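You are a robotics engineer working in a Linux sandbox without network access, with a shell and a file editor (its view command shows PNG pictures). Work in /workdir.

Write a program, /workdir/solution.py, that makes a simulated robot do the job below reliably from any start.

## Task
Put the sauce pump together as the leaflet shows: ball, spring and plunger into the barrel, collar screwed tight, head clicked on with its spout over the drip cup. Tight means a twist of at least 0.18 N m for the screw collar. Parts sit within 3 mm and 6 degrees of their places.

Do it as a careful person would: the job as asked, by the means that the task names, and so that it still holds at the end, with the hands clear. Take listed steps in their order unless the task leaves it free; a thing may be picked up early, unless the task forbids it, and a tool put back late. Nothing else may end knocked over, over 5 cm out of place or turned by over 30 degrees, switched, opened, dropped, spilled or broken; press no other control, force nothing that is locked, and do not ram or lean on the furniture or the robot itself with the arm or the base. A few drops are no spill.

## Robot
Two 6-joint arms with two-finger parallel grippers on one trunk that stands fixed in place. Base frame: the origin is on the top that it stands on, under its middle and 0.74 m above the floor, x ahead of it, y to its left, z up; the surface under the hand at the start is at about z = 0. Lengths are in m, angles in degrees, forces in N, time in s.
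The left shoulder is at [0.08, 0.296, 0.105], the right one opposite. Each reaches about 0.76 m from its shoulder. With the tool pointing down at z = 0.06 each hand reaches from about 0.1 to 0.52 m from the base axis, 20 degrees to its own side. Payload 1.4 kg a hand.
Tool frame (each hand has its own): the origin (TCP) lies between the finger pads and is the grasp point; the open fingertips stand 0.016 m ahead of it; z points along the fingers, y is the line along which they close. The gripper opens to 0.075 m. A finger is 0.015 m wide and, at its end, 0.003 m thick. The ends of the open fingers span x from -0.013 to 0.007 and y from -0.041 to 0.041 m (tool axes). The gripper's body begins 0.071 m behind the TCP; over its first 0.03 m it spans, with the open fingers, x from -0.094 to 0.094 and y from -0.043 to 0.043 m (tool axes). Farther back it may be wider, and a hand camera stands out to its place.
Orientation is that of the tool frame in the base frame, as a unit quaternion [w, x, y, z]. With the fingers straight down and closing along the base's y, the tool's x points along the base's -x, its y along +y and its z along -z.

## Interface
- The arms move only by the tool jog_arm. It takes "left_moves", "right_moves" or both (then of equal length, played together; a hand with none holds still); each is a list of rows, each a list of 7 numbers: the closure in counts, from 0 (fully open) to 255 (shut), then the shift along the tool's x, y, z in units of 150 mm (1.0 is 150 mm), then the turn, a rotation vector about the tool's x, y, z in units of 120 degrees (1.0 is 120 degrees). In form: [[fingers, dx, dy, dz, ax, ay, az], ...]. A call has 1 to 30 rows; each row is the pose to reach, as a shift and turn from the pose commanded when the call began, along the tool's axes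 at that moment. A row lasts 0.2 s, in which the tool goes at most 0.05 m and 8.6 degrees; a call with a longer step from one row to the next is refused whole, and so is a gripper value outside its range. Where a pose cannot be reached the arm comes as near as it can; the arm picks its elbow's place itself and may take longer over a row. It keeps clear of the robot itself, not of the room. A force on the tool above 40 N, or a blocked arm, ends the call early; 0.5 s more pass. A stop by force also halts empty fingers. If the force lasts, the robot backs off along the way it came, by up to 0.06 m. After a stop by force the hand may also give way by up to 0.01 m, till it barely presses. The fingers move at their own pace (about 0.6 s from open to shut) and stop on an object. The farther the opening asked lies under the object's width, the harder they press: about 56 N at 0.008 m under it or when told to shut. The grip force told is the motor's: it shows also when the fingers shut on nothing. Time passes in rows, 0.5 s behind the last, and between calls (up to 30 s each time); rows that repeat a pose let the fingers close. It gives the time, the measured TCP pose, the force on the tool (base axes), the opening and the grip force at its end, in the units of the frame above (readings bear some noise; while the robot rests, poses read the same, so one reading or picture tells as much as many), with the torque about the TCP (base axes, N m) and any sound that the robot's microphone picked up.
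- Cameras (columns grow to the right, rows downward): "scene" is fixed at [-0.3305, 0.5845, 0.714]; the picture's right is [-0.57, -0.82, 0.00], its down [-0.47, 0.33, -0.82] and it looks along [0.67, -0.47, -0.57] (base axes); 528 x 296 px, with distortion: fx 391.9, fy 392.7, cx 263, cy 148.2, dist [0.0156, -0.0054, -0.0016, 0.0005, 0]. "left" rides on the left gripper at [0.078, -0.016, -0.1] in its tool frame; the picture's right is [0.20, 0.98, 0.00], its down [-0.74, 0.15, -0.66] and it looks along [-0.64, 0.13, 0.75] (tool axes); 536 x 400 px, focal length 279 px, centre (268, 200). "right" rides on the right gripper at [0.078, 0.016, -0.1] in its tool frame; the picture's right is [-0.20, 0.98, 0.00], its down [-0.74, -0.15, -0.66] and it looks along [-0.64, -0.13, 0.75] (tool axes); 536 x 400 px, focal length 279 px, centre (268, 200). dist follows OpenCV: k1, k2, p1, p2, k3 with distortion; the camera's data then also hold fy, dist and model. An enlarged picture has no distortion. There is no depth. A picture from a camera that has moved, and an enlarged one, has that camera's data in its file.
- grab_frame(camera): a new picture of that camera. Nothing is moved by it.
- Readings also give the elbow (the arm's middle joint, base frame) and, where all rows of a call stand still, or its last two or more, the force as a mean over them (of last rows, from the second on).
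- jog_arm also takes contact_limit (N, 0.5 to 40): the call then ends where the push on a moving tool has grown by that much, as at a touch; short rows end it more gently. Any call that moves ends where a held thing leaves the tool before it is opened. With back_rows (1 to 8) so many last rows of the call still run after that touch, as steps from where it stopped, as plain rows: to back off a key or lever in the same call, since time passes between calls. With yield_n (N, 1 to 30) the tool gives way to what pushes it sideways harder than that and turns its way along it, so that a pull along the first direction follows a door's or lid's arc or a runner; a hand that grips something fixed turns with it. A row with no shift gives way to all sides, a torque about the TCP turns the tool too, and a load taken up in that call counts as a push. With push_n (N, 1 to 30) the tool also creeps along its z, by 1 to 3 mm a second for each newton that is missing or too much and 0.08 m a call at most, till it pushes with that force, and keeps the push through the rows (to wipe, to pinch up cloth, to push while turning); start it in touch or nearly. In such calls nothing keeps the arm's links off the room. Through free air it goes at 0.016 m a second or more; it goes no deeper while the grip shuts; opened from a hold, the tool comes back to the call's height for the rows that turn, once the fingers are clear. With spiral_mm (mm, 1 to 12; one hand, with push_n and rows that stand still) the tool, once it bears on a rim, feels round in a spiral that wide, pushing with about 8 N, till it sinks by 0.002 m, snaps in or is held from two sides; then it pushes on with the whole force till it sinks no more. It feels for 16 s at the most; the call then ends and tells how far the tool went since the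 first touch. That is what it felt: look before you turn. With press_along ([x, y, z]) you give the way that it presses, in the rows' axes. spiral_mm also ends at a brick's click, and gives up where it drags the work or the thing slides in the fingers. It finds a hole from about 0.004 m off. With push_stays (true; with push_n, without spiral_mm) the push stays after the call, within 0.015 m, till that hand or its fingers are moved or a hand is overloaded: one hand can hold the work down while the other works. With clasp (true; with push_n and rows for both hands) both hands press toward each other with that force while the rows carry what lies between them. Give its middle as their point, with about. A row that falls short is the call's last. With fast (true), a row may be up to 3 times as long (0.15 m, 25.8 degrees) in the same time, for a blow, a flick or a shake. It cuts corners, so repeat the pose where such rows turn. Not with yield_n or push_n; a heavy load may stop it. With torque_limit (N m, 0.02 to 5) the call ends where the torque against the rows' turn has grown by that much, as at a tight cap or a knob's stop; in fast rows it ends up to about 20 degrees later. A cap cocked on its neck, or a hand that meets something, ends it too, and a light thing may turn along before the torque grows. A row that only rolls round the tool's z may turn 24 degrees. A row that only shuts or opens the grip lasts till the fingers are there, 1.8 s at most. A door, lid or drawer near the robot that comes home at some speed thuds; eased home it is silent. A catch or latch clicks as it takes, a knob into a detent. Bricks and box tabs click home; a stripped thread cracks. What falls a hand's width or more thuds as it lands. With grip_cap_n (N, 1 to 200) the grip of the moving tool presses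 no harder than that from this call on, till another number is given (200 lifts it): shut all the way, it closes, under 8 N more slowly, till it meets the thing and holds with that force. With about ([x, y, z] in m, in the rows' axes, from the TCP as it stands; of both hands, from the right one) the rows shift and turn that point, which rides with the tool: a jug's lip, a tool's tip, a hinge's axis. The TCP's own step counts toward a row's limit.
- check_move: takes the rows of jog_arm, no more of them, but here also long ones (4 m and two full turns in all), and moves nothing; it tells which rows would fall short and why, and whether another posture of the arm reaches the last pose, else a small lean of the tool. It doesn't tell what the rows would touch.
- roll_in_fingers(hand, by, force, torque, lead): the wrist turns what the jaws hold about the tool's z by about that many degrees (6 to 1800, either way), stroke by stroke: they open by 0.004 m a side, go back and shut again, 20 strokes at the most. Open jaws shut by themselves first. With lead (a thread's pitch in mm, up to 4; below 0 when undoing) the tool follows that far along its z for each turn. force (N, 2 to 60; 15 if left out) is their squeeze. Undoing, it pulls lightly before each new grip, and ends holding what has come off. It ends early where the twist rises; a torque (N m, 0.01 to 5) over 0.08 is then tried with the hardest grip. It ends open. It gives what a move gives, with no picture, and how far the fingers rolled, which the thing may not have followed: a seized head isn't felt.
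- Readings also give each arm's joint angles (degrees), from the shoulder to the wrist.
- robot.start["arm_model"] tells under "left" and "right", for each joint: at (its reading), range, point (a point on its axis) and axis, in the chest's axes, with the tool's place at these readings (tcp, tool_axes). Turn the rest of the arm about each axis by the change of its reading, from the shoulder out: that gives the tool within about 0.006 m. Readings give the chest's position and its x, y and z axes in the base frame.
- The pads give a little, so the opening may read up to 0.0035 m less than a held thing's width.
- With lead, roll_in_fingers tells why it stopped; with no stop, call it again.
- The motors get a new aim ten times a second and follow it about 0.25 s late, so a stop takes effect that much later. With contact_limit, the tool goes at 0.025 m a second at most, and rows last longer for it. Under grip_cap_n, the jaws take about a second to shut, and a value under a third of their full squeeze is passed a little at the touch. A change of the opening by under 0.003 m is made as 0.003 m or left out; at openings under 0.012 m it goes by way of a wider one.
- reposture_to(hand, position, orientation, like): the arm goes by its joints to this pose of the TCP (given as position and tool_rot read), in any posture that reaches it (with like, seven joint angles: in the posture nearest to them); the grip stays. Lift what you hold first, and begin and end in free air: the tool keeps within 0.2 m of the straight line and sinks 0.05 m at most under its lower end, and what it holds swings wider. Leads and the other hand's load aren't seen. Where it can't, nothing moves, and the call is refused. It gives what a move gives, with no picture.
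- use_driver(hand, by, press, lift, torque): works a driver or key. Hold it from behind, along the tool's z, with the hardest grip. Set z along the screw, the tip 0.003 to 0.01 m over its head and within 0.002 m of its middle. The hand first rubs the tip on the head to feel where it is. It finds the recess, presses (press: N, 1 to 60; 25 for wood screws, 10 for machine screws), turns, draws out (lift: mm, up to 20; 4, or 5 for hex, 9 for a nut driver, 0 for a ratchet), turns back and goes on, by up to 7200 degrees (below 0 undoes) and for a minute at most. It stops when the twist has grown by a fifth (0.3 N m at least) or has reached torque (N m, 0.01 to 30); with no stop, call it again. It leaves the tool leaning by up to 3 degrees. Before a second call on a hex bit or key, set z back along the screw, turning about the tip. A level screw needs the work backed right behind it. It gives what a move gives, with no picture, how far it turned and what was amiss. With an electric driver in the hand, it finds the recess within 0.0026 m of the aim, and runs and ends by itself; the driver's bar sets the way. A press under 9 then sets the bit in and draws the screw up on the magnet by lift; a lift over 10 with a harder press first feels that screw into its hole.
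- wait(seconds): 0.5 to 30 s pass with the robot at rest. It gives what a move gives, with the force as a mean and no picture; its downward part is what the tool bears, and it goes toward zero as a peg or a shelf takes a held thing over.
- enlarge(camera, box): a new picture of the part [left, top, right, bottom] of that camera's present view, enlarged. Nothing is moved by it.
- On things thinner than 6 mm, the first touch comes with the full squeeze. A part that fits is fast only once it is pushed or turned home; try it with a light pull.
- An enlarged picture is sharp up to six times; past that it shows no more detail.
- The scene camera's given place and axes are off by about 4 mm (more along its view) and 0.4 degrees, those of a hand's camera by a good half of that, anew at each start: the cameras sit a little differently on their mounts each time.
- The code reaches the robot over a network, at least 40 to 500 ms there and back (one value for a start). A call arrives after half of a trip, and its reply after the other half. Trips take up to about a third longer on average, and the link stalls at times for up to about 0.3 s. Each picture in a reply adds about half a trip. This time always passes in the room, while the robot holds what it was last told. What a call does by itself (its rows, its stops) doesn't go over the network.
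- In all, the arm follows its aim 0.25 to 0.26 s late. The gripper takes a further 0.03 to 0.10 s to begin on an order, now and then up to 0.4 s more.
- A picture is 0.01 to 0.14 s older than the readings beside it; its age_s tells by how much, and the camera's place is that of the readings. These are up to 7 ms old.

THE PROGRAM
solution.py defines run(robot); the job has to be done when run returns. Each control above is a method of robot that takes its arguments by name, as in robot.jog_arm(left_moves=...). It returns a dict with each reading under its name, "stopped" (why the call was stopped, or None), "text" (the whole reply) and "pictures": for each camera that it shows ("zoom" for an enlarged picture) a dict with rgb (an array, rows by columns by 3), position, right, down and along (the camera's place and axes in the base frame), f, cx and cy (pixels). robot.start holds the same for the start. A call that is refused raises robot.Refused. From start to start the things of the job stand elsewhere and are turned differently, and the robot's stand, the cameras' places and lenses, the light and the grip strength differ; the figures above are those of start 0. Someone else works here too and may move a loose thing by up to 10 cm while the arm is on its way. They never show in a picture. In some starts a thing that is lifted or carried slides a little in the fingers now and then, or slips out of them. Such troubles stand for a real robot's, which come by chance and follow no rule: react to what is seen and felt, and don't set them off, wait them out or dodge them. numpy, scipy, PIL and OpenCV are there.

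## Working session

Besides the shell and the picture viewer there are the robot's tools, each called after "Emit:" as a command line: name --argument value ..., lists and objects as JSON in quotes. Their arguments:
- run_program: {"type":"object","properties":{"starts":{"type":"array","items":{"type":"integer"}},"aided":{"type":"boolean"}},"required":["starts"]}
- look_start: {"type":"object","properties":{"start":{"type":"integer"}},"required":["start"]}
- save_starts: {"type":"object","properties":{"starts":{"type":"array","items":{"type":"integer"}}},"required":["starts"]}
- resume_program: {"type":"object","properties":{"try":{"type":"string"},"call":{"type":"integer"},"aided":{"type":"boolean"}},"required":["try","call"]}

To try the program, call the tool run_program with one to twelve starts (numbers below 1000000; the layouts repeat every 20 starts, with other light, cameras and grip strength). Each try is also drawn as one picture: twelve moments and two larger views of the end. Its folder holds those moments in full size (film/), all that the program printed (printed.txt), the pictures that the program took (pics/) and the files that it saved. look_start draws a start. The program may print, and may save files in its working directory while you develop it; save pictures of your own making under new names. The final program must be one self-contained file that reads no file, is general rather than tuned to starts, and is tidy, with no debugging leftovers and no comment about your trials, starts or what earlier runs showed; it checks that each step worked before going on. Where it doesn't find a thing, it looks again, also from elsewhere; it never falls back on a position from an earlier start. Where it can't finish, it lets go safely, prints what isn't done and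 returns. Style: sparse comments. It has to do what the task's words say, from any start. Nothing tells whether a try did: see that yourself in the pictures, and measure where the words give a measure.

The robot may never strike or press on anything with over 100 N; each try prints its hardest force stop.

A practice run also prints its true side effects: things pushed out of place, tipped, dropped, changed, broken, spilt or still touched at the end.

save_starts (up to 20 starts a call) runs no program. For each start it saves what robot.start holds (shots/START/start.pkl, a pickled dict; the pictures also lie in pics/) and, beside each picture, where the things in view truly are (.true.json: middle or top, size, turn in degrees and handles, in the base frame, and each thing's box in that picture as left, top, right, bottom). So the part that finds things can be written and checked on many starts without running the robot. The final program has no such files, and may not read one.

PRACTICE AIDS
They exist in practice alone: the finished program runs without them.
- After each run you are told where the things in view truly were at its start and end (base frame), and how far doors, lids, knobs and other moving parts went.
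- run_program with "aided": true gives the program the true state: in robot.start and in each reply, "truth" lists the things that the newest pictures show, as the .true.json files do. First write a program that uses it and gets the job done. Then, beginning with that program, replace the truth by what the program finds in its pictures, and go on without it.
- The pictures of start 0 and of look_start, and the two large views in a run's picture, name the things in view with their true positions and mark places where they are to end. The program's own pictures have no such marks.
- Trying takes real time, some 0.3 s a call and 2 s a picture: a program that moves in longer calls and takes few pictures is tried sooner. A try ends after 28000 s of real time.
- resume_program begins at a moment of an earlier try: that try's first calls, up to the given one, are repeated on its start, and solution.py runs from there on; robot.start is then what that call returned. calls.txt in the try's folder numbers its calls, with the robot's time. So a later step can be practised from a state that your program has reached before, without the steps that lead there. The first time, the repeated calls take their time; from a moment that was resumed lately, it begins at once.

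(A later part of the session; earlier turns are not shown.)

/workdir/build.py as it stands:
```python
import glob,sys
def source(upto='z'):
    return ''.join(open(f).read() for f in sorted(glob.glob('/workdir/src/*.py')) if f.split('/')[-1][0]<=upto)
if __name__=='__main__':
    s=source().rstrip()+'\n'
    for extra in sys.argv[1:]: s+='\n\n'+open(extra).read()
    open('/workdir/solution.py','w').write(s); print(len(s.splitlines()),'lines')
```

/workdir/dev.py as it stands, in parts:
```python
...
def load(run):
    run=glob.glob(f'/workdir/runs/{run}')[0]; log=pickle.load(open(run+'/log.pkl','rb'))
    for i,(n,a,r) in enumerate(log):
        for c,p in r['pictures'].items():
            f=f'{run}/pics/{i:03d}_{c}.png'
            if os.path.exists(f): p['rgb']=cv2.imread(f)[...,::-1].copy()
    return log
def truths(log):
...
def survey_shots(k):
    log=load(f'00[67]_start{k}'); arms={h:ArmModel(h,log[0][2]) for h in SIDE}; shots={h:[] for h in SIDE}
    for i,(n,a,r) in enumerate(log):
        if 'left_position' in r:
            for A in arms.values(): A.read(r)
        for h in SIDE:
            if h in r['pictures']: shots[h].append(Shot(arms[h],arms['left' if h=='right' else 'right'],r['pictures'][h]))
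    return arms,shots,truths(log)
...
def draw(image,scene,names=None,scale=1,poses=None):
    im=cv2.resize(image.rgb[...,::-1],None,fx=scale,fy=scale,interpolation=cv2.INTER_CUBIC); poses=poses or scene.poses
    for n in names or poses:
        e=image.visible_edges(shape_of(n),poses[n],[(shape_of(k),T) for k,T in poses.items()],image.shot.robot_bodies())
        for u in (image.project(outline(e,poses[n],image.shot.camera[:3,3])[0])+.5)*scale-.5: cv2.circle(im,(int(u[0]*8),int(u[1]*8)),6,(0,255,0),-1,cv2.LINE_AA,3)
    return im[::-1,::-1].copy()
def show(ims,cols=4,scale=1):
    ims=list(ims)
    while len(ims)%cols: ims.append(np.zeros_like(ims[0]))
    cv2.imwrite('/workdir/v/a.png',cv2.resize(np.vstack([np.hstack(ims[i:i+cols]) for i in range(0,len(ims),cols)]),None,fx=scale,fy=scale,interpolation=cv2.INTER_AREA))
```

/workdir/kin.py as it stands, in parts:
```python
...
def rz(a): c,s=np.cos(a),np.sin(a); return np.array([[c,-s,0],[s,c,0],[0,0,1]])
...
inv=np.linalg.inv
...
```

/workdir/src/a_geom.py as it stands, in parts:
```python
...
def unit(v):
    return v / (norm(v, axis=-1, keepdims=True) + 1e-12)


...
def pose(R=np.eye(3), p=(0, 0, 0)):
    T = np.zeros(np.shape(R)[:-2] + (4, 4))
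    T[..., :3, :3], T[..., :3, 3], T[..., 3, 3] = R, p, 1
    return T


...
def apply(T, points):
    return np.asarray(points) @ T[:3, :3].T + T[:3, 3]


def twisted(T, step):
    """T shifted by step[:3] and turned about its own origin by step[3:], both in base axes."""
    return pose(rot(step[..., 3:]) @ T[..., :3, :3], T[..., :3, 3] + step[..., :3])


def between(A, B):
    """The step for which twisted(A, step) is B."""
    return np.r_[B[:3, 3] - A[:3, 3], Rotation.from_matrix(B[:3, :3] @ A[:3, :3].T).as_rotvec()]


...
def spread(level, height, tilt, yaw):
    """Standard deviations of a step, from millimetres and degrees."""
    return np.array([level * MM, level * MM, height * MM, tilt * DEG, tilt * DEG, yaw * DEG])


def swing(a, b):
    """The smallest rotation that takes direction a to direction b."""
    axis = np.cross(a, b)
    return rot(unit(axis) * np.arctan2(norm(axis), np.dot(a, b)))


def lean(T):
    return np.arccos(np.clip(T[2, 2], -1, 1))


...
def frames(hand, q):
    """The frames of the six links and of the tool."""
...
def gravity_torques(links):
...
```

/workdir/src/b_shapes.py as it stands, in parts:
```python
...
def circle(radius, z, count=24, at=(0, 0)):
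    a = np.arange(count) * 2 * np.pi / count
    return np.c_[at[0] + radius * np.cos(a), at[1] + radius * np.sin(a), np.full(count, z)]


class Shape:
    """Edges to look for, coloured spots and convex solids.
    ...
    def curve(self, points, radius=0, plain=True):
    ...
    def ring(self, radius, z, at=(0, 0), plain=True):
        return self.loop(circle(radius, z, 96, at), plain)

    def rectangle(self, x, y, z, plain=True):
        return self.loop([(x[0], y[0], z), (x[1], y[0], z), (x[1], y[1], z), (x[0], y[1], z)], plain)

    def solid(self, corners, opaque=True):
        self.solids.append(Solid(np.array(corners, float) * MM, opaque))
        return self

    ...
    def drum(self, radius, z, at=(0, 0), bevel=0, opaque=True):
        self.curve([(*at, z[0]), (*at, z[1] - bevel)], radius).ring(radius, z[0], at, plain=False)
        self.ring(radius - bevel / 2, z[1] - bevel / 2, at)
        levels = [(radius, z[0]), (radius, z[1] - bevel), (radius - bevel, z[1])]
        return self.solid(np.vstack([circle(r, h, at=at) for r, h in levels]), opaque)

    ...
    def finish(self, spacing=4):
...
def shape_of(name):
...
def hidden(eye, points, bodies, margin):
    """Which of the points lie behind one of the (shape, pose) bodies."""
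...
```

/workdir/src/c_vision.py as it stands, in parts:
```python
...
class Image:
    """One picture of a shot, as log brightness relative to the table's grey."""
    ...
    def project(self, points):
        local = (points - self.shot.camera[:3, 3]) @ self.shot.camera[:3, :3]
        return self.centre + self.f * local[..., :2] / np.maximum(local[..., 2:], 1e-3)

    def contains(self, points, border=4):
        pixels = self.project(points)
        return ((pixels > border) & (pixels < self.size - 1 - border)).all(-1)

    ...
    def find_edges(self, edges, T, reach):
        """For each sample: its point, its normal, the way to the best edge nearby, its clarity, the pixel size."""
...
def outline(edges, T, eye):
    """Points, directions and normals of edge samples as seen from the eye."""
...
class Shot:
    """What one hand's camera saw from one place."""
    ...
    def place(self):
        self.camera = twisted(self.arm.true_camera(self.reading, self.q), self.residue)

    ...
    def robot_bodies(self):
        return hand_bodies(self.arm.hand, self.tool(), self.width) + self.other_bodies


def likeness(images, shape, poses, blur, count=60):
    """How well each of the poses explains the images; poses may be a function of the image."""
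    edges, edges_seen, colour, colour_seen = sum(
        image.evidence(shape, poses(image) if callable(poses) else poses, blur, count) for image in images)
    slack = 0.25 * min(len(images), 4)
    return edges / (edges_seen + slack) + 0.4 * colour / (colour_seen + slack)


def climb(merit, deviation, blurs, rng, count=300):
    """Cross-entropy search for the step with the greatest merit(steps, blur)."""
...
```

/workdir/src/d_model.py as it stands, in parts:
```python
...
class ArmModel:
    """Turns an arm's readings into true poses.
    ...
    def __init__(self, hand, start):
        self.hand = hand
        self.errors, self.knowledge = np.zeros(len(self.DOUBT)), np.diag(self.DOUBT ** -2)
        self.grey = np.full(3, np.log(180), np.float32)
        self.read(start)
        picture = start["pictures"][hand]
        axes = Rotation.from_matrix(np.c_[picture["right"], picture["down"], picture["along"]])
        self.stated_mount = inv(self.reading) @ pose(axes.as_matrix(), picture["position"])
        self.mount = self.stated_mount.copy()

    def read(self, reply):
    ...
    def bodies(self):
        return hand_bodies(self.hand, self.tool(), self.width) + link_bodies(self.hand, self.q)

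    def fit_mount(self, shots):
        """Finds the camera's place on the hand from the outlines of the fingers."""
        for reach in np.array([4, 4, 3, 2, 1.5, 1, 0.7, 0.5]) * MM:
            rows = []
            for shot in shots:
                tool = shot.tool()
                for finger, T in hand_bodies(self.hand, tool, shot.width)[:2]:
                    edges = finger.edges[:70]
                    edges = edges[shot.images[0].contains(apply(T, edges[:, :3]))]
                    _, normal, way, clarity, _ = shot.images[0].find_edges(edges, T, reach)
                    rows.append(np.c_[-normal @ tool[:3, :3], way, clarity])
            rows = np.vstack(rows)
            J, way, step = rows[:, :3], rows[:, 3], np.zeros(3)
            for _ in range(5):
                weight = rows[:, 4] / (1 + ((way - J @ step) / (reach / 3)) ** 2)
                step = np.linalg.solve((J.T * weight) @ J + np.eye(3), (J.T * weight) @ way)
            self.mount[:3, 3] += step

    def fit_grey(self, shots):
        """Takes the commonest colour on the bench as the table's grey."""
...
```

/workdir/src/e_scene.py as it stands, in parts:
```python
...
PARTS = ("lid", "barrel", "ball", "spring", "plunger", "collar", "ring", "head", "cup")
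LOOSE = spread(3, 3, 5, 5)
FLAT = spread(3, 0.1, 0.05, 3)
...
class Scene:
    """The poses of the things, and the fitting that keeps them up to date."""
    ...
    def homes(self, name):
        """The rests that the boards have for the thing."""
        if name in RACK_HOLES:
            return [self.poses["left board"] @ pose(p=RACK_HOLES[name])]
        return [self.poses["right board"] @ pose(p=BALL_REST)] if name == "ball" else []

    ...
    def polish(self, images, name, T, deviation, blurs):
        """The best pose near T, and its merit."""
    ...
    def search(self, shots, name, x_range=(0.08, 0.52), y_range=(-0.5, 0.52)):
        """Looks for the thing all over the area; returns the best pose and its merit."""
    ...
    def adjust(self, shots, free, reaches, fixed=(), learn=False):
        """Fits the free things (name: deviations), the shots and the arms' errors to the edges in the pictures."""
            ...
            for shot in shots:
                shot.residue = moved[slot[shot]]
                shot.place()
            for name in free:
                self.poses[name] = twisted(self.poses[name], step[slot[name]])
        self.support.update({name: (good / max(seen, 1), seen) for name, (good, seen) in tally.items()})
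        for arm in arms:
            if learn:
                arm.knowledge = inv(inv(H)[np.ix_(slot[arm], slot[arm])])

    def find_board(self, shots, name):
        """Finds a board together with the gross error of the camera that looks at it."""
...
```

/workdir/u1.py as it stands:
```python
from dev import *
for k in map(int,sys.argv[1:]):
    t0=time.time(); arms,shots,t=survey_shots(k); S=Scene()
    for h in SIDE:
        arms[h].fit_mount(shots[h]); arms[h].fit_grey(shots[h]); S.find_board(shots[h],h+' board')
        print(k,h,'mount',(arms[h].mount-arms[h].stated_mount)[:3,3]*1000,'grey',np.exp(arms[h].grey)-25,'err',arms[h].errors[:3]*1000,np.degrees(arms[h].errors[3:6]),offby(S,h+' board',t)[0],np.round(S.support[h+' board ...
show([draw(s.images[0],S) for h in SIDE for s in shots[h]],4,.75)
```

```bash
cd /workdir && python3 - <<'E'
s=open('dev.py').read()
s=s.replace('''    for i,(n,a,r) in enumerate(log):
        for c,p in r['pictures'].items():
            f=f'{run}/pics/{i:03d}_{c}.png'
            if os.path.exists(f): p['rgb']=cv2.imread(f)[...,::-1].copy()
''','''    ids=sorted({os.path.basename(f).split('_')[0] for f in glob.glob(run+'/pics/*.png')},key=int)
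    for i,(n,a,r) in zip(ids,[x for x in log if x[2]['pictures']]):
        for c,p in r['pictures'].items(): p['rgb']=cv2.imread(f'{run}/pics/{i}_{c}.png')[...,::-1].copy(); p['id']=int(i)
''')
open('dev.py','w').write(s)
E
python3 u1.py 0 13; wc -l src/*
```

```text
0 left mount [-0.6  -0.77  0.6 ] grey [168.1  156.89 145.48] err [-1.02  0.62  0.89] [-0.81 -2.39  0.03] [ 8.46 -2.01 -0.5 ] [   0.68 1075.  ] 3.3
0 right mount [-2.97 -1.75 -0.34] grey [147.33 141.19 134.32] err [-3.78  2.05 -0.12] [-0.47  0.93 -2.26] [-1.12 -3.32 -0.5 ] [  0.73 807.  ] 6.2
13 left mount [-0.09 -1.05 -0.34] grey [147.61 148.62 144.32] err [ 2.13 -1.93 -2.25] [ 0.08 -1.73  1.26] [ 1.82 -2.84 -0.5 ] [   0.78 1188.  ] 3.3
13 right mount [ 1.87 -1.74 -0.9 ] grey [165.86 161.8  152.6 ] err [-7.68 -0.61 -6.16] [ 0.33  1.03 -3.18] [-5.31 -3.83 -0.5 ] [  0.69 828.  ] 6.3
  166 src/a_geom.py
  264 src/b_shapes.py
  201 src/c_vision.py
   89 src/d_model.py
  186 src/e_scene.py
  906 total
```

View /workdir/v/a.png

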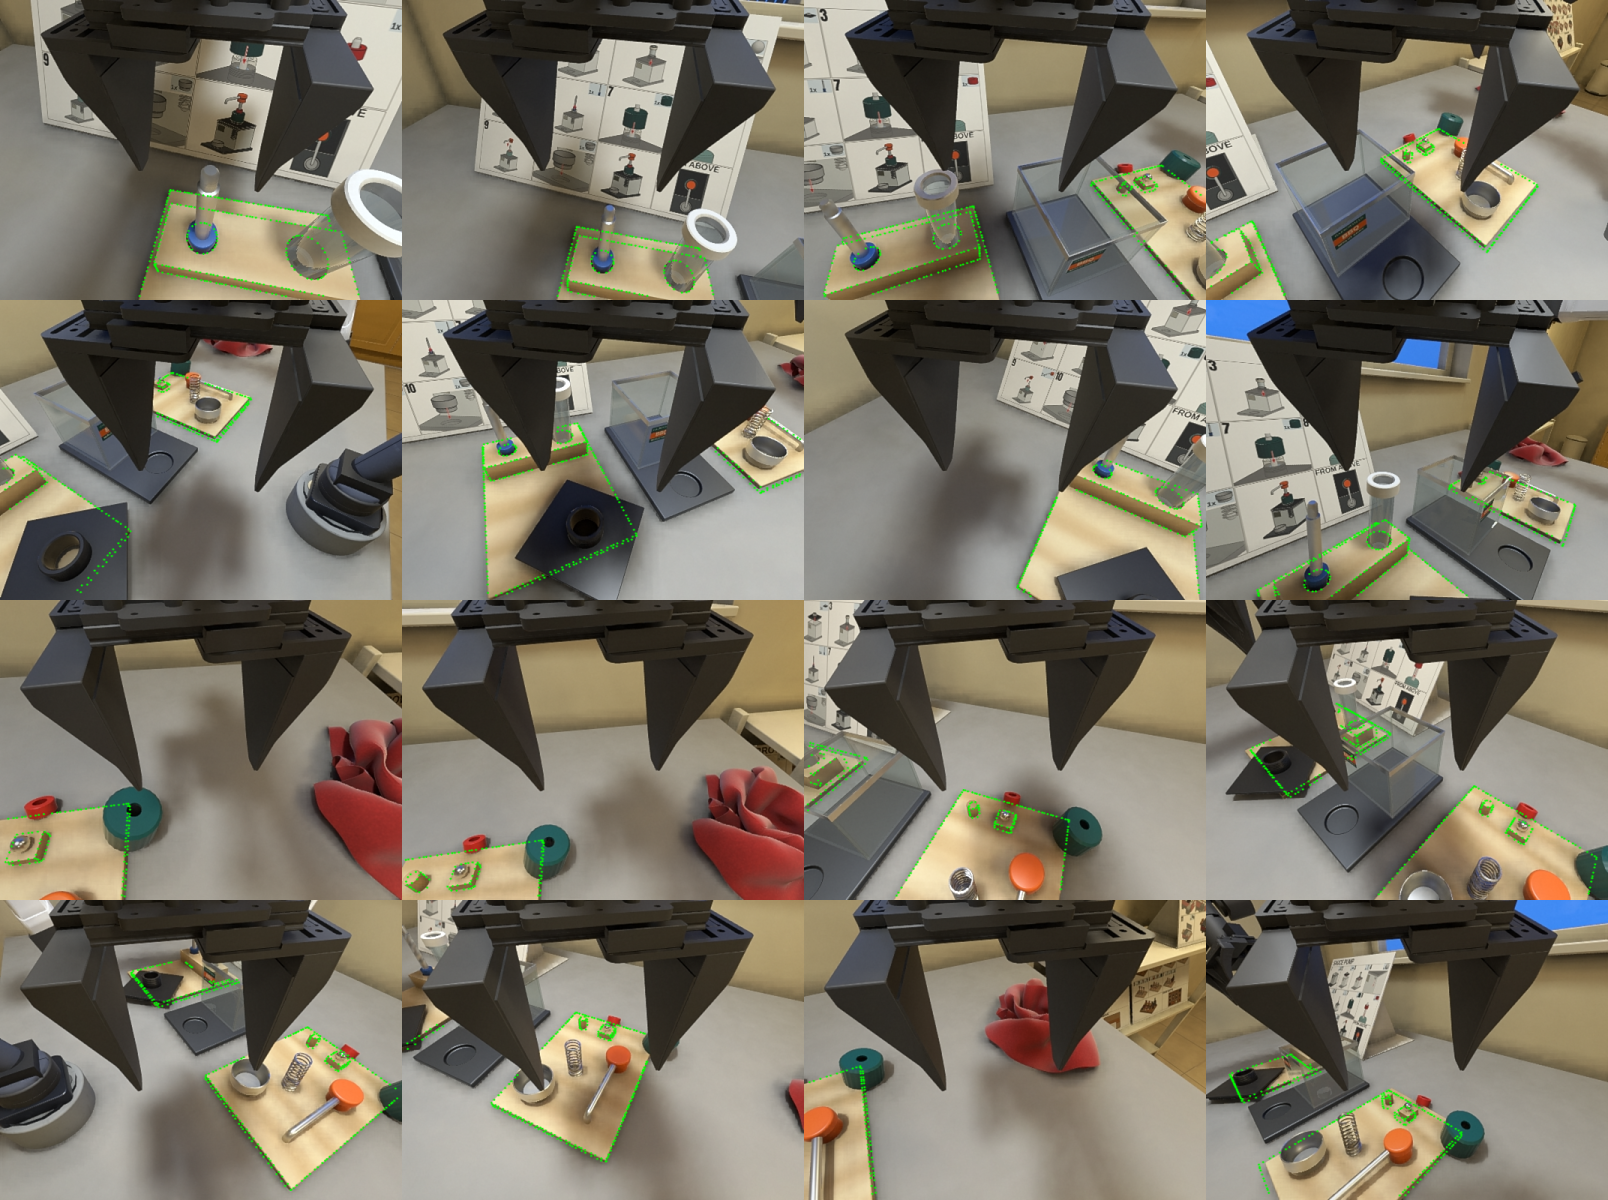

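```bash
cd /workdir && python3 - <<'E'
s=open('src/d_model.py').read()
s=s.replace("        self.grey = np.full(3","        self.expected = self.errors.copy()\n        self.grey = np.full(3")
open('src/d_model.py','w').write(s)
s=open('src/e_scene.py').read()
s=s.replace('''        for shot in shots:
            moved[slot[shot]] = shot.residue
''','''        for shot in shots:
            moved[slot[shot]], moved[slot[shot.arm]] = shot.residue, shot.arm.errors - shot.arm.expected
''')
s=s.replace("arm.knowledge = inv(inv(H)[np.ix_(slot[arm], slot[arm])])","arm.expected, arm.knowledge = arm.errors, inv(inv(H)[np.ix_(slot[arm], slot[arm])])")
s=s.rstrip()+'''

    def join(self, left, right):
        """Brings what the right arm sees into line with what the left arm sees."""
        foot, level = pose(p=SHOULDER["right"]), np.eye(6)[[0, 1, 5]]

        def merit(steps, blur):
            moves = twisted(foot, steps @ level) @ inv(foot)
            views = [(right, "jar", inv(moves)), (right, "left board", inv(moves)), (left, "right board", moves)]
            return sum(likeness([shot.images[0] for shot in shots], shape_of(name), move @ self.poses[name], blur, 150)
                       for shots, name, move in views)

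        step = climb(merit, np.array([0.008, 0.008, 1.2 * DEG]), np.array([8, 7, 6, 5, 4, 3, 3]) * MM, self.rng) @ level
        right[0].arm.errors[16:] += step
        self.poses["right board"] = twisted(foot, step) @ inv(foot) @ self.poses["right board"]
        for shot in right:
            shot.place()

    def calibrate(self, shots):
        """Finds the boards, the jar and the leaflet, and the errors of both arms."""
        left, right = ([shot for shot in shots if shot.arm.hand == hand] for hand in SIDE)
        for own in (left, right):
            own[0].arm.fit_mount(own)
            own[0].arm.fit_grey(own)
            self.find_board(own, own[0].arm.hand + " board")
        self.poses["jar"] = self.search(left, "jar", (0.17, 0.38), (-0.12, 0.2))[0]
        self.adjust(left, {"left board": FLAT, "jar": FLAT}, (4, 3, 2, 1.5))
        self.join(left, right)
        self.adjust(shots, dict.fromkeys(self.poses, FLAT), (4, 3, 2, 1.5, 1, 1))
        self.poses["leaflet"] = self.search(left, "leaflet", (0.46, 0.65), (0.12, 0.5))[0]


'''
open('src/e_scene.py','w').write(s)
E
cat > u2.py <<'E'
from dev import *
from multiprocessing import Pool
def one(k):
    t0=time.time(); arms,shots,t=survey_shots(k); S=Scene(); al=shots['left']+shots['right']; S.calibrate(al); t1=time.time()-t0; m={}
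    for n in ('lid','plunger','collar','head','ring','ball','barrel','cup','spring'):
        yr=(-0.0,.52) if n in('lid','plunger','barrel') else (-.5,.15)
        S.poses[n],m[n]=S.search(al,n,y_range=yr) if n not in('plunger','ball') else S.polish([s.images[0] for s in al],n,S.homes(n)[0],spread(2,1,2,2),(3,2,1.5))
    t2=time.time()-t0
    S.adjust(al,{n:LOOSE if n in PARTS else FLAT for n in S.poses if n!='leaflet'},(2,1.5,1,1))
    S.adjust(al,{'leaflet':FLAT},(4,3,2))
    ns=['jar','left board','right board']; A=np.array([apply(S.poses[n],shape_of(n).middle) for n in ns]); B=np.array([t[n]['centre'] for n in ns])
    a,b=A-A.mean(0),B-B.mean(0); th=np.arctan2((a[:,0]*b[:,1]-a[:,1]*b[:,0]).sum(),(a[:,:2]*b[:,:2]).sum()); G=pose(rz(th),(B.mean(0)-rz(th)@A.mean(0))*[1,1,0])
    out=f'{k} t {t1:.0f}/{t2:.0f}/{time.time()-t0:.0f} gauge {(A.mean(0)-B.mean(0))[:2]*1000} {np.degrees(th):.1f}|'
    for n in S.poses:
        if n not in t: continue
        T=G@S.poses[n]; d=(apply(T,shape_of(n).middle)-t[n]['centre'])*1000; dt=np.degrees(lean(T))-t[n]['tilt']
        out+=f" {n[:4]} {norm(d):.1f}"+(f"/{dt:.0f}d" if abs(dt)>2.5 else '')+(f" m{m[n]:.2f}" if n in m else '')+f" s{S.support[n][0]:.1f}"
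    pickle.dump((S.poses,{h:(A.errors,A.mount,A.grey) for h,A in arms.items()},[s.residue for s in al]),open(f'v/fit{k}.pkl','wb'))
    return out
if __name__=='__main__':
    for o in Pool(2).imap(one,map(int,sys.argv[1:])): print(o,flush=True)
E
python3 u2.py 0 1 2 13
```

```text
0 t 11/27/28 gauge [ 5.27 -4.52] 0.8| left 0.9 s0.7 righ 0.8 s0.8 jar 0.3 s0.7 leaf 3.4 s0.8 lid 1.8 m0.49 s0.7 plun 1.5 m0.26 s0.7 coll 0.7/3d m0.57 s0.6 head 2.9 m0.40 s0.6 ring 1.3 m0.65 s0.6 ball 1.1 m0.34 s0.6 barr 1.6 m0.24 s0.6 cup 1.0/3d m0.27 s0.5 spri 13.6/10d m0.20 s0.3
1 t 10/25/27 gauge [ 0.41 -5.12] 0.8| left 0.7 s0.8 righ 0.6 s0.8 jar 0.3 s0.8 leaf 9.1 s0.7 lid 0.9 m0.50 s0.8 plun 0.7 m0.27 s0.8 coll 0.7/4d m0.62 s0.7 head 1.1 m0.42 s0.7 ring 0.7 m0.54 s0.7 ball 1.1 m0.36 s0.6 barr 152.9/5d m0.17 s0.3 cup 0.9 m0.28 s0.6 spri 5.1 m0.24 s0.5
2 t 9/26/27 gauge [-1.82 -4.34] 1.0| left 0.9 s0.9 righ 0.8 s0.8 jar 0.4 s0.8 leaf 4.6 s0.8 lid 0.9 m0.51 s0.7 plun 0.9 m0.34 s0.8 coll 0.3/3d m0.54 s0.6 head 1.4 m0.38 s0.7 ring 0.9 m0.48 s0.9 ball 1.5 m0.31 s0.6 barr 1.1 m0.29 s0.8 cup 0.8 m0.19 s0.6 spri 0.7 m0.35 s0.6
13 t 9/25/27 gauge [-0.24 -4.95] 0.5| left 1.0 s0.8 righ 0.8 s0.8 jar 0.3 s0.8 leaf 3.5 s0.8 lid 0.7 m0.52 s0.7 plun 0.5 m0.34 s0.8 coll 1.0/-3d m0.58 s0.5 head 1.3 m0.42 s0.7 ring 0.8/3d m0.46 s0.7 ball 0.9 m0.31 s0.6 barr 0.5 m0.28 s0.7 cup 0.9 m0.25 s0.6 spri 1.4 m0.34 s0.5
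```

```bash
cd /workdir && cat >> dev.py <<'E'
def run_shots(run):
    log=load(run); arms={h:ArmModel(h,log[0][2]) for h in SIDE}; shots=[]; last={}
    for i,(n,a,r) in enumerate(log):
        if 'left_position' in r:
            for A in arms.values(): A.read(r)
        for c,p in r['pictures'].items():
            h=a.get('camera',c)
            if h not in SIDE: continue
            if c=='zoom' and h in last and norm(last[h].reading[:3,3]-p['position'])<3e-4: last[h].images.append(Image(last[h],p)); last[h].images[-1].id=p['id']
            elif c!='zoom': last[h]=Shot(arms[h],arms['left' if h=='right' else 'right'],p); last[h].images[0].id=p['id']; shots.append(last[h])
    return arms,shots,log
E
cat > u3.py <<'E'
from dev import *
arms,al,t=survey_shots(13); poses,cal,res=pickle.load(open('v/fit13.pkl','rb')); S=Scene(); S.poses=poses
shots=al['left']+al['right']
for run in('004*','005*'):
    a2,s2,log=run_shots(run)
    for s in s2: s.arm=arms[s.arm.hand]
    shots+=[s for s in s2 if s.width>.07]
for h,A in arms.items(): A.errors,A.mount,A.grey=cal[h]
for s in shots: s.place()
S.adjust(shots,{n:LOOSE if n in PARTS else FLAT for n in S.poses if n!='leaflet'},(3,2,1.5,1,.7,.5))
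print(len(shots),np.array([s.residue for s in shots]).std(0)*[1e3,1e3,1e3,57,57,57])
for h,A in arms.items(): print(A.errors[:3]*1e3,np.degrees(A.errors[3:12]),A.errors[12:16]*1e3,A.errors[16:19]*1e3,np.degrees(A.errors[19:]))
for n in S.poses: print(n,S.poses[n][:3,3]*1000,round(np.degrees(lean(S.poses[n])),1),np.round(S.support.get(n,0),2))
for s in shots:
    for i in s.images: i.cache={}
    s.other_bodies=[]
pickle.dump((S,shots),open('v/all13.pkl','wb'))
I={getattr(i,'id',0):i for s in shots for i in s.images}
show([draw(I[k],S) for k in (81,79,96,82,78,90,57,55,50,80,67,103) if k in I],4,.85)
E
python3 u3.py
```

```text
46 [0.24 0.24 0.2  0.06 0.09 0.12]
[ 2.34 -0.29 -2.03] [-0.05 -1.54  1.28 -0.11  0.32 -0.35 -0.71 -1.51  0.12] [ 0.41  0.43  2.05 10.03] [-0.37 -1.1  -0.12] [-0.   -0.55 -0.02]
[-7.96 -0.39 -3.92] [-0.36  1.35 -2.17 -0.23  0.2   0.63  0.12 -0.87 -0.18] [ 0.48  0.16  6.85 12.77] [0.35 0.92 1.84] [-0.24 -0.46 -0.04]
left board [317.71 237.78  -0.09] 0.0 [   0.82 5120.  ]
right board [ 312.85 -145.33   -0.08] 0.2 [   0.66 4962.  ]
jar [345.64  47.95   0.14] 0.0 [   0.78 5268.  ]
leaflet [490.23 319.03   0.08] 0.1 0
lid [226.68 209.88   8.93] 0.5 [   0.71 1761.  ]
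plunger [377.5  280.42  21.96] 0.2 [   0.81 1935.  ]
collar [ 402.26 -236.16    8.55] 14.4 [   0.53 1477.  ]
head [ 332.35 -190.43   10.77] 2.9 [   0.62 2207.  ]
ring [ 431.17 -142.93    7.74] 35.9 [   0.63 1251.  ]
ball [ 393.37 -145.75   19.85] 0.6 [   0.6 1315. ]
barrel [378.95 196.08  11.69] 0.3 [   0.72 1793.  ]
cup [ 240.18 -104.7     9.72] 2.4 [   0.43 1042.  ]
spring [ 296.84 -136.17   10.44] 1.4 [   0.54 8699.  ]
```

View /workdir/v/a.png

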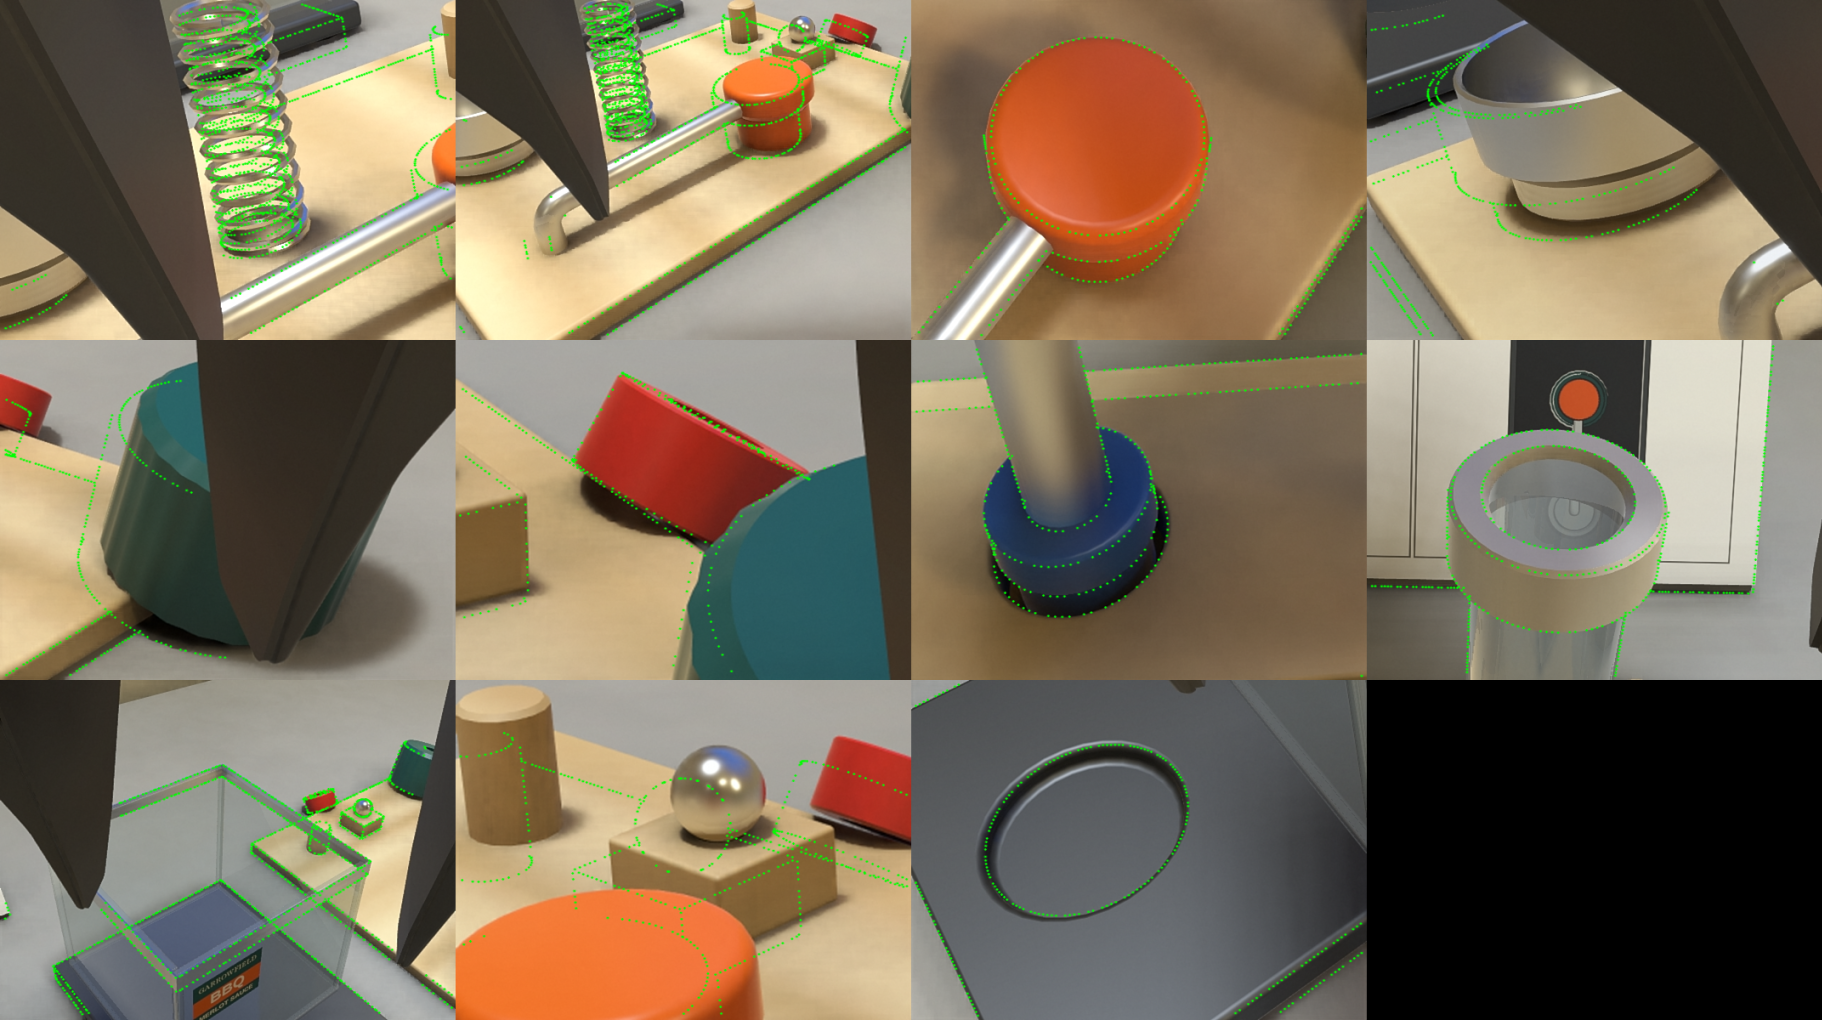

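```bash
cd /workdir && cat > u4.py <<'E'
from dev import *
S,shots=pickle.load(open('v/all13.pkl','rb'))
Shot.DOUBT=spread(1.5,1.5,.5,.5)
S.adjust(shots,{},(8,7,6,5,4,3),fixed=[n for n in S.poses if n!='leaflet'])
Shot.DOUBT=spread(.4,.4,.12,.12)
S.adjust(shots,{n:LOOSE if n in PARTS else FLAT for n in S.poses if n!='leaflet'},(2,1.5,1,1,.7,.5))
print(len(shots),np.array([s.residue for s in shots]).std(0)*[1e3,1e3,1e3,57,57,57])
for A in {s.arm for s in shots}: print(A.hand,A.errors[:3]*1e3,np.degrees(A.errors[3:12]),A.errors[12:16]*1e3,A.errors[16:19]*1e3,np.degrees(A.errors[19:]))
for s in shots:
    if norm(s.residue*[1e3,1e3,1e3,250,250,250])>.9: print(s.arm.hand,getattr(s.images[0],'id',0),np.degrees(s.q).round(),gravity_torques(frames(s.arm.hand,s.q)),s.residue*[1e3,1e3,1e3,57,57,57])
for n in S.poses: print(n,S.poses[n][:3,3]*1000,round(np.degrees(lean(S.poses[n])),1),np.round(S.support.get(n,0),2))
for s in shots:
    for i in s.images: i.cache={}
pickle.dump((S,shots),open('v/all13b.pkl','wb'))
I={getattr(i,'id',0):i for s in shots for i in s.images}
show([draw(I[k],S) for k in (81,79,82,78,89,92) if k in I],3,1.1)
E
python3 u4.py
```

```text
46 [0.18 0.24 0.21 0.06 0.05 0.11]
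right [-6.59 -1.93 -1.07] [-0.05  1.86 -2.04 -0.41 -0.05 -0.17  0.76 -1.46 -0.17] [0.47 0.81 9.35 9.62] [0.56 1.35 1.73] [-0.12 -0.35 -0.07]
left [ 2.47 -0.38 -2.39] [-0.11 -1.43  1.4  -0.1   0.51 -0.25 -0.76 -1.72  0.13] [0.34 0.13 2.88 9.88] [-0.37 -1.09  0.02] [-0.03 -0.61 -0.02]
right 0 [ 32. -15.  17.  84.  -0.  -1.] [0.   2.94 5.05 0.1  0.   0.  ] [-0.23  0.13  0.16  0.02  0.05  0.25]
right 7 [10. 10. -2. 82. -0.  0.] [ 0.    6.53  5.05 -0.   -0.    0.  ] [ 0.46 -0.29  0.04  0.   -0.1  -0.15]
right 12 [33.  3.  4. 83. -0.  3.] [ 0.    5.41  5.03 -0.    0.   -0.  ] [ 0.   -0.36 -0.35  0.09 -0.09  0.16]
right 22 [ 40. -13.  19.  85.  -0. -10.] [ 0.    3.05  4.99 -0.02  0.   -0.  ] [ 0.37  0.2   0.46  0.02 -0.05 -0.15]
right 32 [ 42. -16.   6.  80.   4. -12.] [ 0.    2.85  5.16  0.59 -0.05 -0.  ] [-0.09  0.13  0.21 -0.03 -0.01  0.21]
left 55 [ 0. -2.  8. 83.  0.  0.] [ 0.    4.8   5.03 -0.    0.   -0.  ] [-0.09  0.82  0.16  0.08 -0.02  0.18]
right 4 [ -4.  25. -15.  80.   0.  -4.] [ 0.    8.68  5.08  0.   -0.   -0.  ] [-0.21  0.64 -0.07  0.13  0.07  0.1 ]
left 54 [-17.   4.  -2.  78.   1.  -2.] [ 0.    5.78  5.25  0.3  -0.01 -0.  ] [-0.4  -0.13  0.09 -0.04  0.02 -0.18]
right 95 [ 26.   7.   2.  82.  -0. -19.] [ 0.    6.04  5.05 -0.01  0.   -0.  ] [ 0.25 -0.23 -0.08  0.14 -0.12 -0.08]
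right 101 [ 48.  14. -12.  78.   2. -12.] [ 0.    7.21  5.24  0.29 -0.02 -0.  ] [ 0.15 -0.09 -0.91  0.   -0.11 -0.05]
left board [317.57 237.55  -0.1 ] 0.0 [   0.86 5112.  ]
right board [ 312.64 -145.44   -0.12] 0.2 [   0.83 4911.  ]
jar [345.47  47.78   0.19] 0.0 [   0.83 5257.  ]
leaflet [490.23 319.03   0.08] 0.1 0
lid [226.68 209.63   8.73] 0.2 [   0.82 1736.  ]
plunger [377.46 280.23  21.82] 0.1 [   0.84 1942.  ]
collar [ 402.35 -236.31    8.43] 14.1 [   0.58 1461.  ]
head [ 332.14 -190.69   10.66] 2.9 [   0.68 2201.  ]
ring [ 431.49 -142.96    6.94] 33.6 [   0.81 1378.  ]
ball [ 392.93 -146.07   20.24] 0.7 [   0.66 1396.  ]
barrel [378.82 195.84  11.65] 0.3 [   0.73 1799.  ]
cup [ 240.96 -104.25    9.84] 0.3 [   0.52 1022.  ]
spring [ 296.24 -135.71   10.13] 1.3 [   0.55 9142.  ]
```

View /workdir/v/a.png

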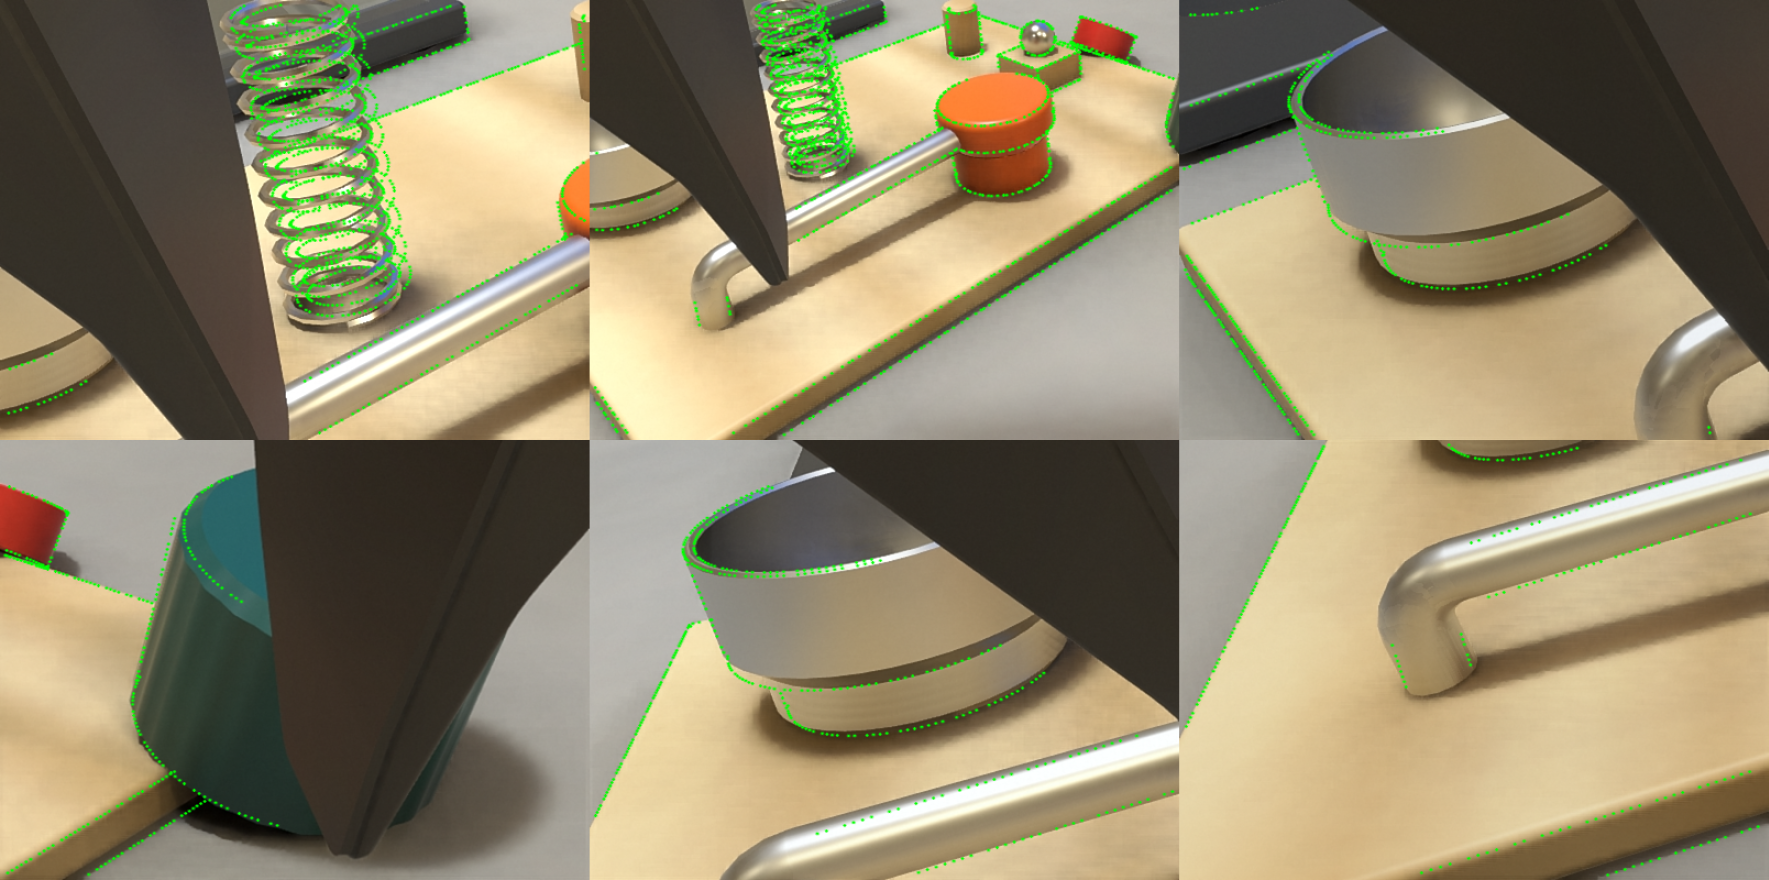

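```bash
cd /workdir && cat > u5.py <<'E'
from dev import *
import dev
S,shots=pickle.load(open('v/all13b.pkl','rb'))
images=[i for s in shots for i in s.images]
def fit(name,make,p0,sig,posesig,T=None,reaches=(2,1.5,1,.7,.5,.4,.3,.3)):
    p=np.array(p0,float); T=S.poses[name] if T is None else T; T0=T.copy()
    for reach in np.array(reaches)*MM:
        sh=make(*p); sh.corners=0; E0=sh.edges; Js=[];R=[];W=[]
        from scipy.spatial import cKDTree
        dE=[]
        for k in range(len(p)):
            q=p.copy(); q[k]+=.02; E=make(*q).edges
            dE.append(E[cKDTree(E[:,:7]*[1,1,1,.003,.003,.003,1]).query(E0[:,:7]*[1,1,1,.003,.003,.003,1])[1]] if len(E)!=len(E0) else E)
        for im in images:
            eye=im.shot.camera[:3,3]; P=outline(E0,T,eye)[0]; k=im.contains(P)
            if k.sum()<10 or norm(eye-T[:3,3])/im.f>.0009: continue
            k[k]=~hidden(eye,P[k],im.shot.robot_bodies(),.0015); k[k]=~hidden(eye,P[k],S.bodies(name)+[(sh,T)],-.00035)
            if k.sum()<10: continue
            P,n,way,c,px=im.find_edges(E0[k],T,reach)
            Js.append(np.c_[n,np.cross(P-T[:3,3],n),np.array([((outline(E[k],T,eye)[0]-P)*n).sum(1)/.02 for E in dE]).T]); R.append(way); W.append(c/np.hypot(px*.7,.0002)**2)
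        J=np.vstack(Js); r=np.concatenate(R); w=np.concatenate(W); sg=np.r_[posesig,sig]; cur=np.r_[between(T0,T),p-p0]; d=np.zeros(len(sg))
        for i in range(6):
            ww=w/(1+((r-J@d)/max(reach/2,.0003))**2)**2/10; d=np.linalg.solve((J.T*ww)@J+np.diag(sg**-2.),(J.T*ww)@r-cur*sg**-2.)
        T=twisted(T,d[:6]); p+=d[6:]
    print(name,p,T[:3,3]*1000,round(np.degrees(lean(T)),1),round(float(np.average(abs(r)<.0003,weights=w)),2)); return T
def flat(name,z): T=S.poses[name]; return pose(swing(T[:3,2],UP)@T[:3,:3],(*T[:2,3],z*MM))
F=spread(2,.02,.02,5)
def collar(r0,r1,z1,r2,rh,h):
    s=Shape().ring(r0,0).ring(r1,z1).ring(r2,h).ring(rh,h)
    for k in range(4): s.curve([(0,0,(k+.1)*z1/4),(0,0,(k+.9)*z1/4)],r0+(r1-r0)*(k+.5)/4)
    return s.solid(np.vstack([circle(r0,0),circle(r1,z1),circle(r2,h)]))
fit('collar',collar,[25.7,24.5,33,21.5,6.8,36],[2,2,2,2,1,.05],LOOSE)
fit('cup',lambda r0,z0,r1,z1,r2,r3,h:Shape().drum(r0,(0,z0)).ring(r1,z1).curve([(0,0,z1),(0,0,h)],(r1+r2)/2).bar((0,0,z1),(0,0,h),min(r1,r2)).ring(r2,h).ring(r3,h),[22,10,25.7,13,26,24.6,30],[2]*7,F,flat('cup',9))
fit('head',lambda r0,z0,r1,b,h,za,zb,rr,yt:Shape().drum(r0,(0,z0)).drum(r1,(z0,h),bevel=b).rod((0,-19,za),(0,-93,zb),rr).rod((0,-yt,12),(0,-yt,4),rr),[16,18,19,2,28,21,19,4,103],[1,1,1,1,.1,2,2,1,2],LOOSE)
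fit('ring',lambda r,h,rh:Shape().drum(r,(0,h)).ring(rh,h),[13,12,6.6],[1,1,1],LOOSE)
fit('plunger',lambda a,z1,b,z2,c,z3,d,z4,e,h:Shape().drum(a,(0,z1)).drum(b,(z1,z2)).drum(c,(z2,z3)).drum(d,(z3,z4)).ring(e,h),[10,21.4,11.5,29,6,99,4.5,110,3,113],[1]*9+[.1],spread(2,2,1,1))
fit('barrel',lambda a,z1,b,z2,c,d,h:Shape().drum(a,(0,z1),opaque=False).drum(b,(z1,z2)).ring(c,h).ring(d,h),[15,105,19.5,118,18.5,13.6,119],[1]*7,spread(2,.02,1,1),flat('barrel',11))
fit('lid',lambda w,z0,z1,r,h,ri:Shape().box((-w,w),(-w,w),(z0,z1)).drum(r,(z1,h)).ring(ri,h),[57,9,12.3,19.6,34,15.8],[1]*6,F,flat('lid',9))
fit('jar',lambda w,y0,y1,z,r,y,g,h,h0:Shape().box((-w,w),(y0,y1),(0,z)).ring(r,z,(0,y)).rectangle((-g,g),(-g,g),h).rectangle((-g,g),(-g,g),h0),[62,-137.4,61.4,11.7,23,-101,55.5,108,100],[1]*9,F,flat('jar',0))
def spring(R,w,z1,z2,n,hand=1):
    t=np.linspace(0,n,400); z=np.interp(t,(0,1,n-1,n),(1,z1,z2,59)); return Shape().curve(np.c_[R*np.cos(2*np.pi*t),hand*R*np.sin(2*np.pi*t),z],w).bar((0,0,0),(0,0,60),11,opaque=False)
T=flat('spring',9); res=[]
zs=[i for i in images if i.f>400]
for hand in(1,-1):
    for n in np.arange(9,13.1,.25):
        sh=spring(10,1,3,57,n,hand).finish(); Ps=np.array([T@pose(rz(a*DEG),(0,0,0)) for a in range(0,360,15)]); Ps=np.vstack([twisted(Ps,np.array([x,y,0,0,0,0])*MM) for x in(-1,0,1) for y in(-1,0,1)])
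        l=likeness(zs,sh,Ps,.0005,600); res.append((round(float(l.max()),3),hand,n,Ps[l.argmax()]))
res.sort(key=lambda x:-x[0]); print([r[:3] for r in res[:6]])
for _,hand,n,T in res[:3]: fit('spring',lambda R,w,a,b,m:spring(R,w,a,b,m,hand),[10,1,3,57,n],[1,.5,2,2,.3],spread(2,.02,.5,30),T,(.8,.6,.5,.4,.3,.3,.3))
E
python3 u5.py
```

```text
collar [25.79 25.77 32.96 23.08  6.69 36.  ] [ 402.49 -235.7     8.28] 16.9 0.8
cup [21.3   9.39 26.06 13.75 25.93 24.69 30.28] [ 241.12 -104.13    9.  ] 0.0 0.78
head [ 15.81  17.59  18.88   1.69  28.01  19.43  19.68   4.03 102.26] [ 332.01 -191.07   10.68] 2.8 0.78
ring [12.83 11.9   6.46] [ 431.45 -143.01    7.11] 33.4 0.9
plunger [ 10.03  21.23  11.56  28.68   5.99  98.7    4.45 110.91   3.06 113.  ] [377.58 280.24  22.07] 0.2 0.83
barrel [ 15.05 105.51  19.53 118.56  18.55  13.68 119.64] [378.56 196.02  11.  ] 0.1 0.89
lid [57.15  9.69 11.78 19.69 33.83 15.77] [226.73 209.62   9.  ] 0.0 0.83
jar [  62.17 -137.62   61.51   11.64   23.21 -101.17   55.49  108.32  100.22] [345.54  47.83   0.  ] 0.0 0.74
[(0.184, 1, np.float64(11.0)), (0.182, 1, np.float64(10.75)), (0.178, 1, np.float64(10.5)), (0.174, 1, np.float64(11.5)), (0.173, 1, np.float64(10.25)), (0.172, 1, np.float64(11.25))]
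spring [ 9.79  0.93  2.26 56.92 10.92] [ 294.65 -134.51    9.  ] 0.4 0.57
spring [ 9.81  0.91  2.91 56.93 10.83] [ 294.48 -134.57    9.  ] 0.3 0.57
spring [ 9.91  0.76  4.04 57.32 10.63] [ 294.21 -135.03    9.  ] 0.5 0.57
```

```bash
cd /workdir && python3 - <<'E'
s=open('u5.py').read()
head=s[:s.index('def collar(')]
open('u6.py','w').write(head+'''
def spring(R,w,*zs):
    t=np.linspace(0,11,400); z=np.interp(t,KN,zs); s=Shape(); s.SPACING=1
    P=np.c_[R*np.cos(2*np.pi*t),R*np.sin(2*np.pi*t),z]*MM
    s.edges=np.vstack([np.c_[(P[1:]+P[:-1])/2,unit(np.diff(P,axis=0)),np.full(399,r*MM),np.ones(399)] for r in(w,-w)])
    return s.bar((0,0,0),(0,0,60),11,opaque=False)
KN=np.array([0,.5,1,1.5,2,3,4,5,6,7,8,9,9.5,10,10.5,11]); z0=np.interp(KN,(0,1,10,11),(1,3,57,59))
T=flat('spring',9); T[:2,3]=[.2945,-.1346]; zs=[i for i in images if i.f>400]
Ps=np.array([T@pose(rz(a*DEG)) for a in range(0,360,10)]); l=likeness(zs,spring(9.85,.9,*z0).finish(),Ps,.0004,800); print(l)
T=fit('spring',spring,[9.85,.9,*z0],[.3,.2]+[1.]*16,spread(1,.02,.2,.1),Ps[l.argmax()],(.8,.6,.5,.4,.3,.3,.3))
ims=[]
for i in sorted(images,key=lambda i:-i.f/norm(i.shot.camera[:3,3]-T[:3,3])*i.contains(apply(T,[0,0,.03])))[:6]:
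    u=i.project(apply(T,np.array([0,0,.03]))); h=i.f*.04/norm(i.shot.camera[:3,3]-T[:3,3]); M=np.array([[-300/h,0,200+u[0]*300/h],[0,-300/h,300+u[1]*300/h]])
    im=cv2.warpAffine(i.rgb[...,::-1].copy(),M,(400,600),flags=cv2.INTER_CUBIC)
    t=np.linspace(0,11,400); P=np.c_[9.85*np.cos(2*np.pi*t),9.85*np.sin(2*np.pi*t),np.interp(t,KN,z0)]*MM
    for p in i.project(apply(T,P))@M[:,:2].T+M[:,2]: cv2.circle(im,tuple(int(x) for x in p),1,(0,255,0),-1)
    ims.append(im)
show(ims[:4],4,1.1)
''')
E
python3 u6.py
```

```text
[0.13 0.13 0.12 0.12 0.12 0.11 0.11 0.11 0.11 0.11 0.12 0.12 0.12 0.12 0.12 0.12 0.12 0.12 0.12 0.12 0.13 0.14 0.16 0.17 0.18 0.19 0.19 0.18 0.17 0.16 0.15 0.14 0.13
 0.13 0.13 0.13]
spring [ 9.97  0.92  0.63  1.56  3.05  5.78  8.68 14.89 21.03 27.14 33.27 39.29 45.28 51.37 54.38 57.3  58.15 59.42] [ 294.16 -134.7     9.  ] 0.1 0.6
```

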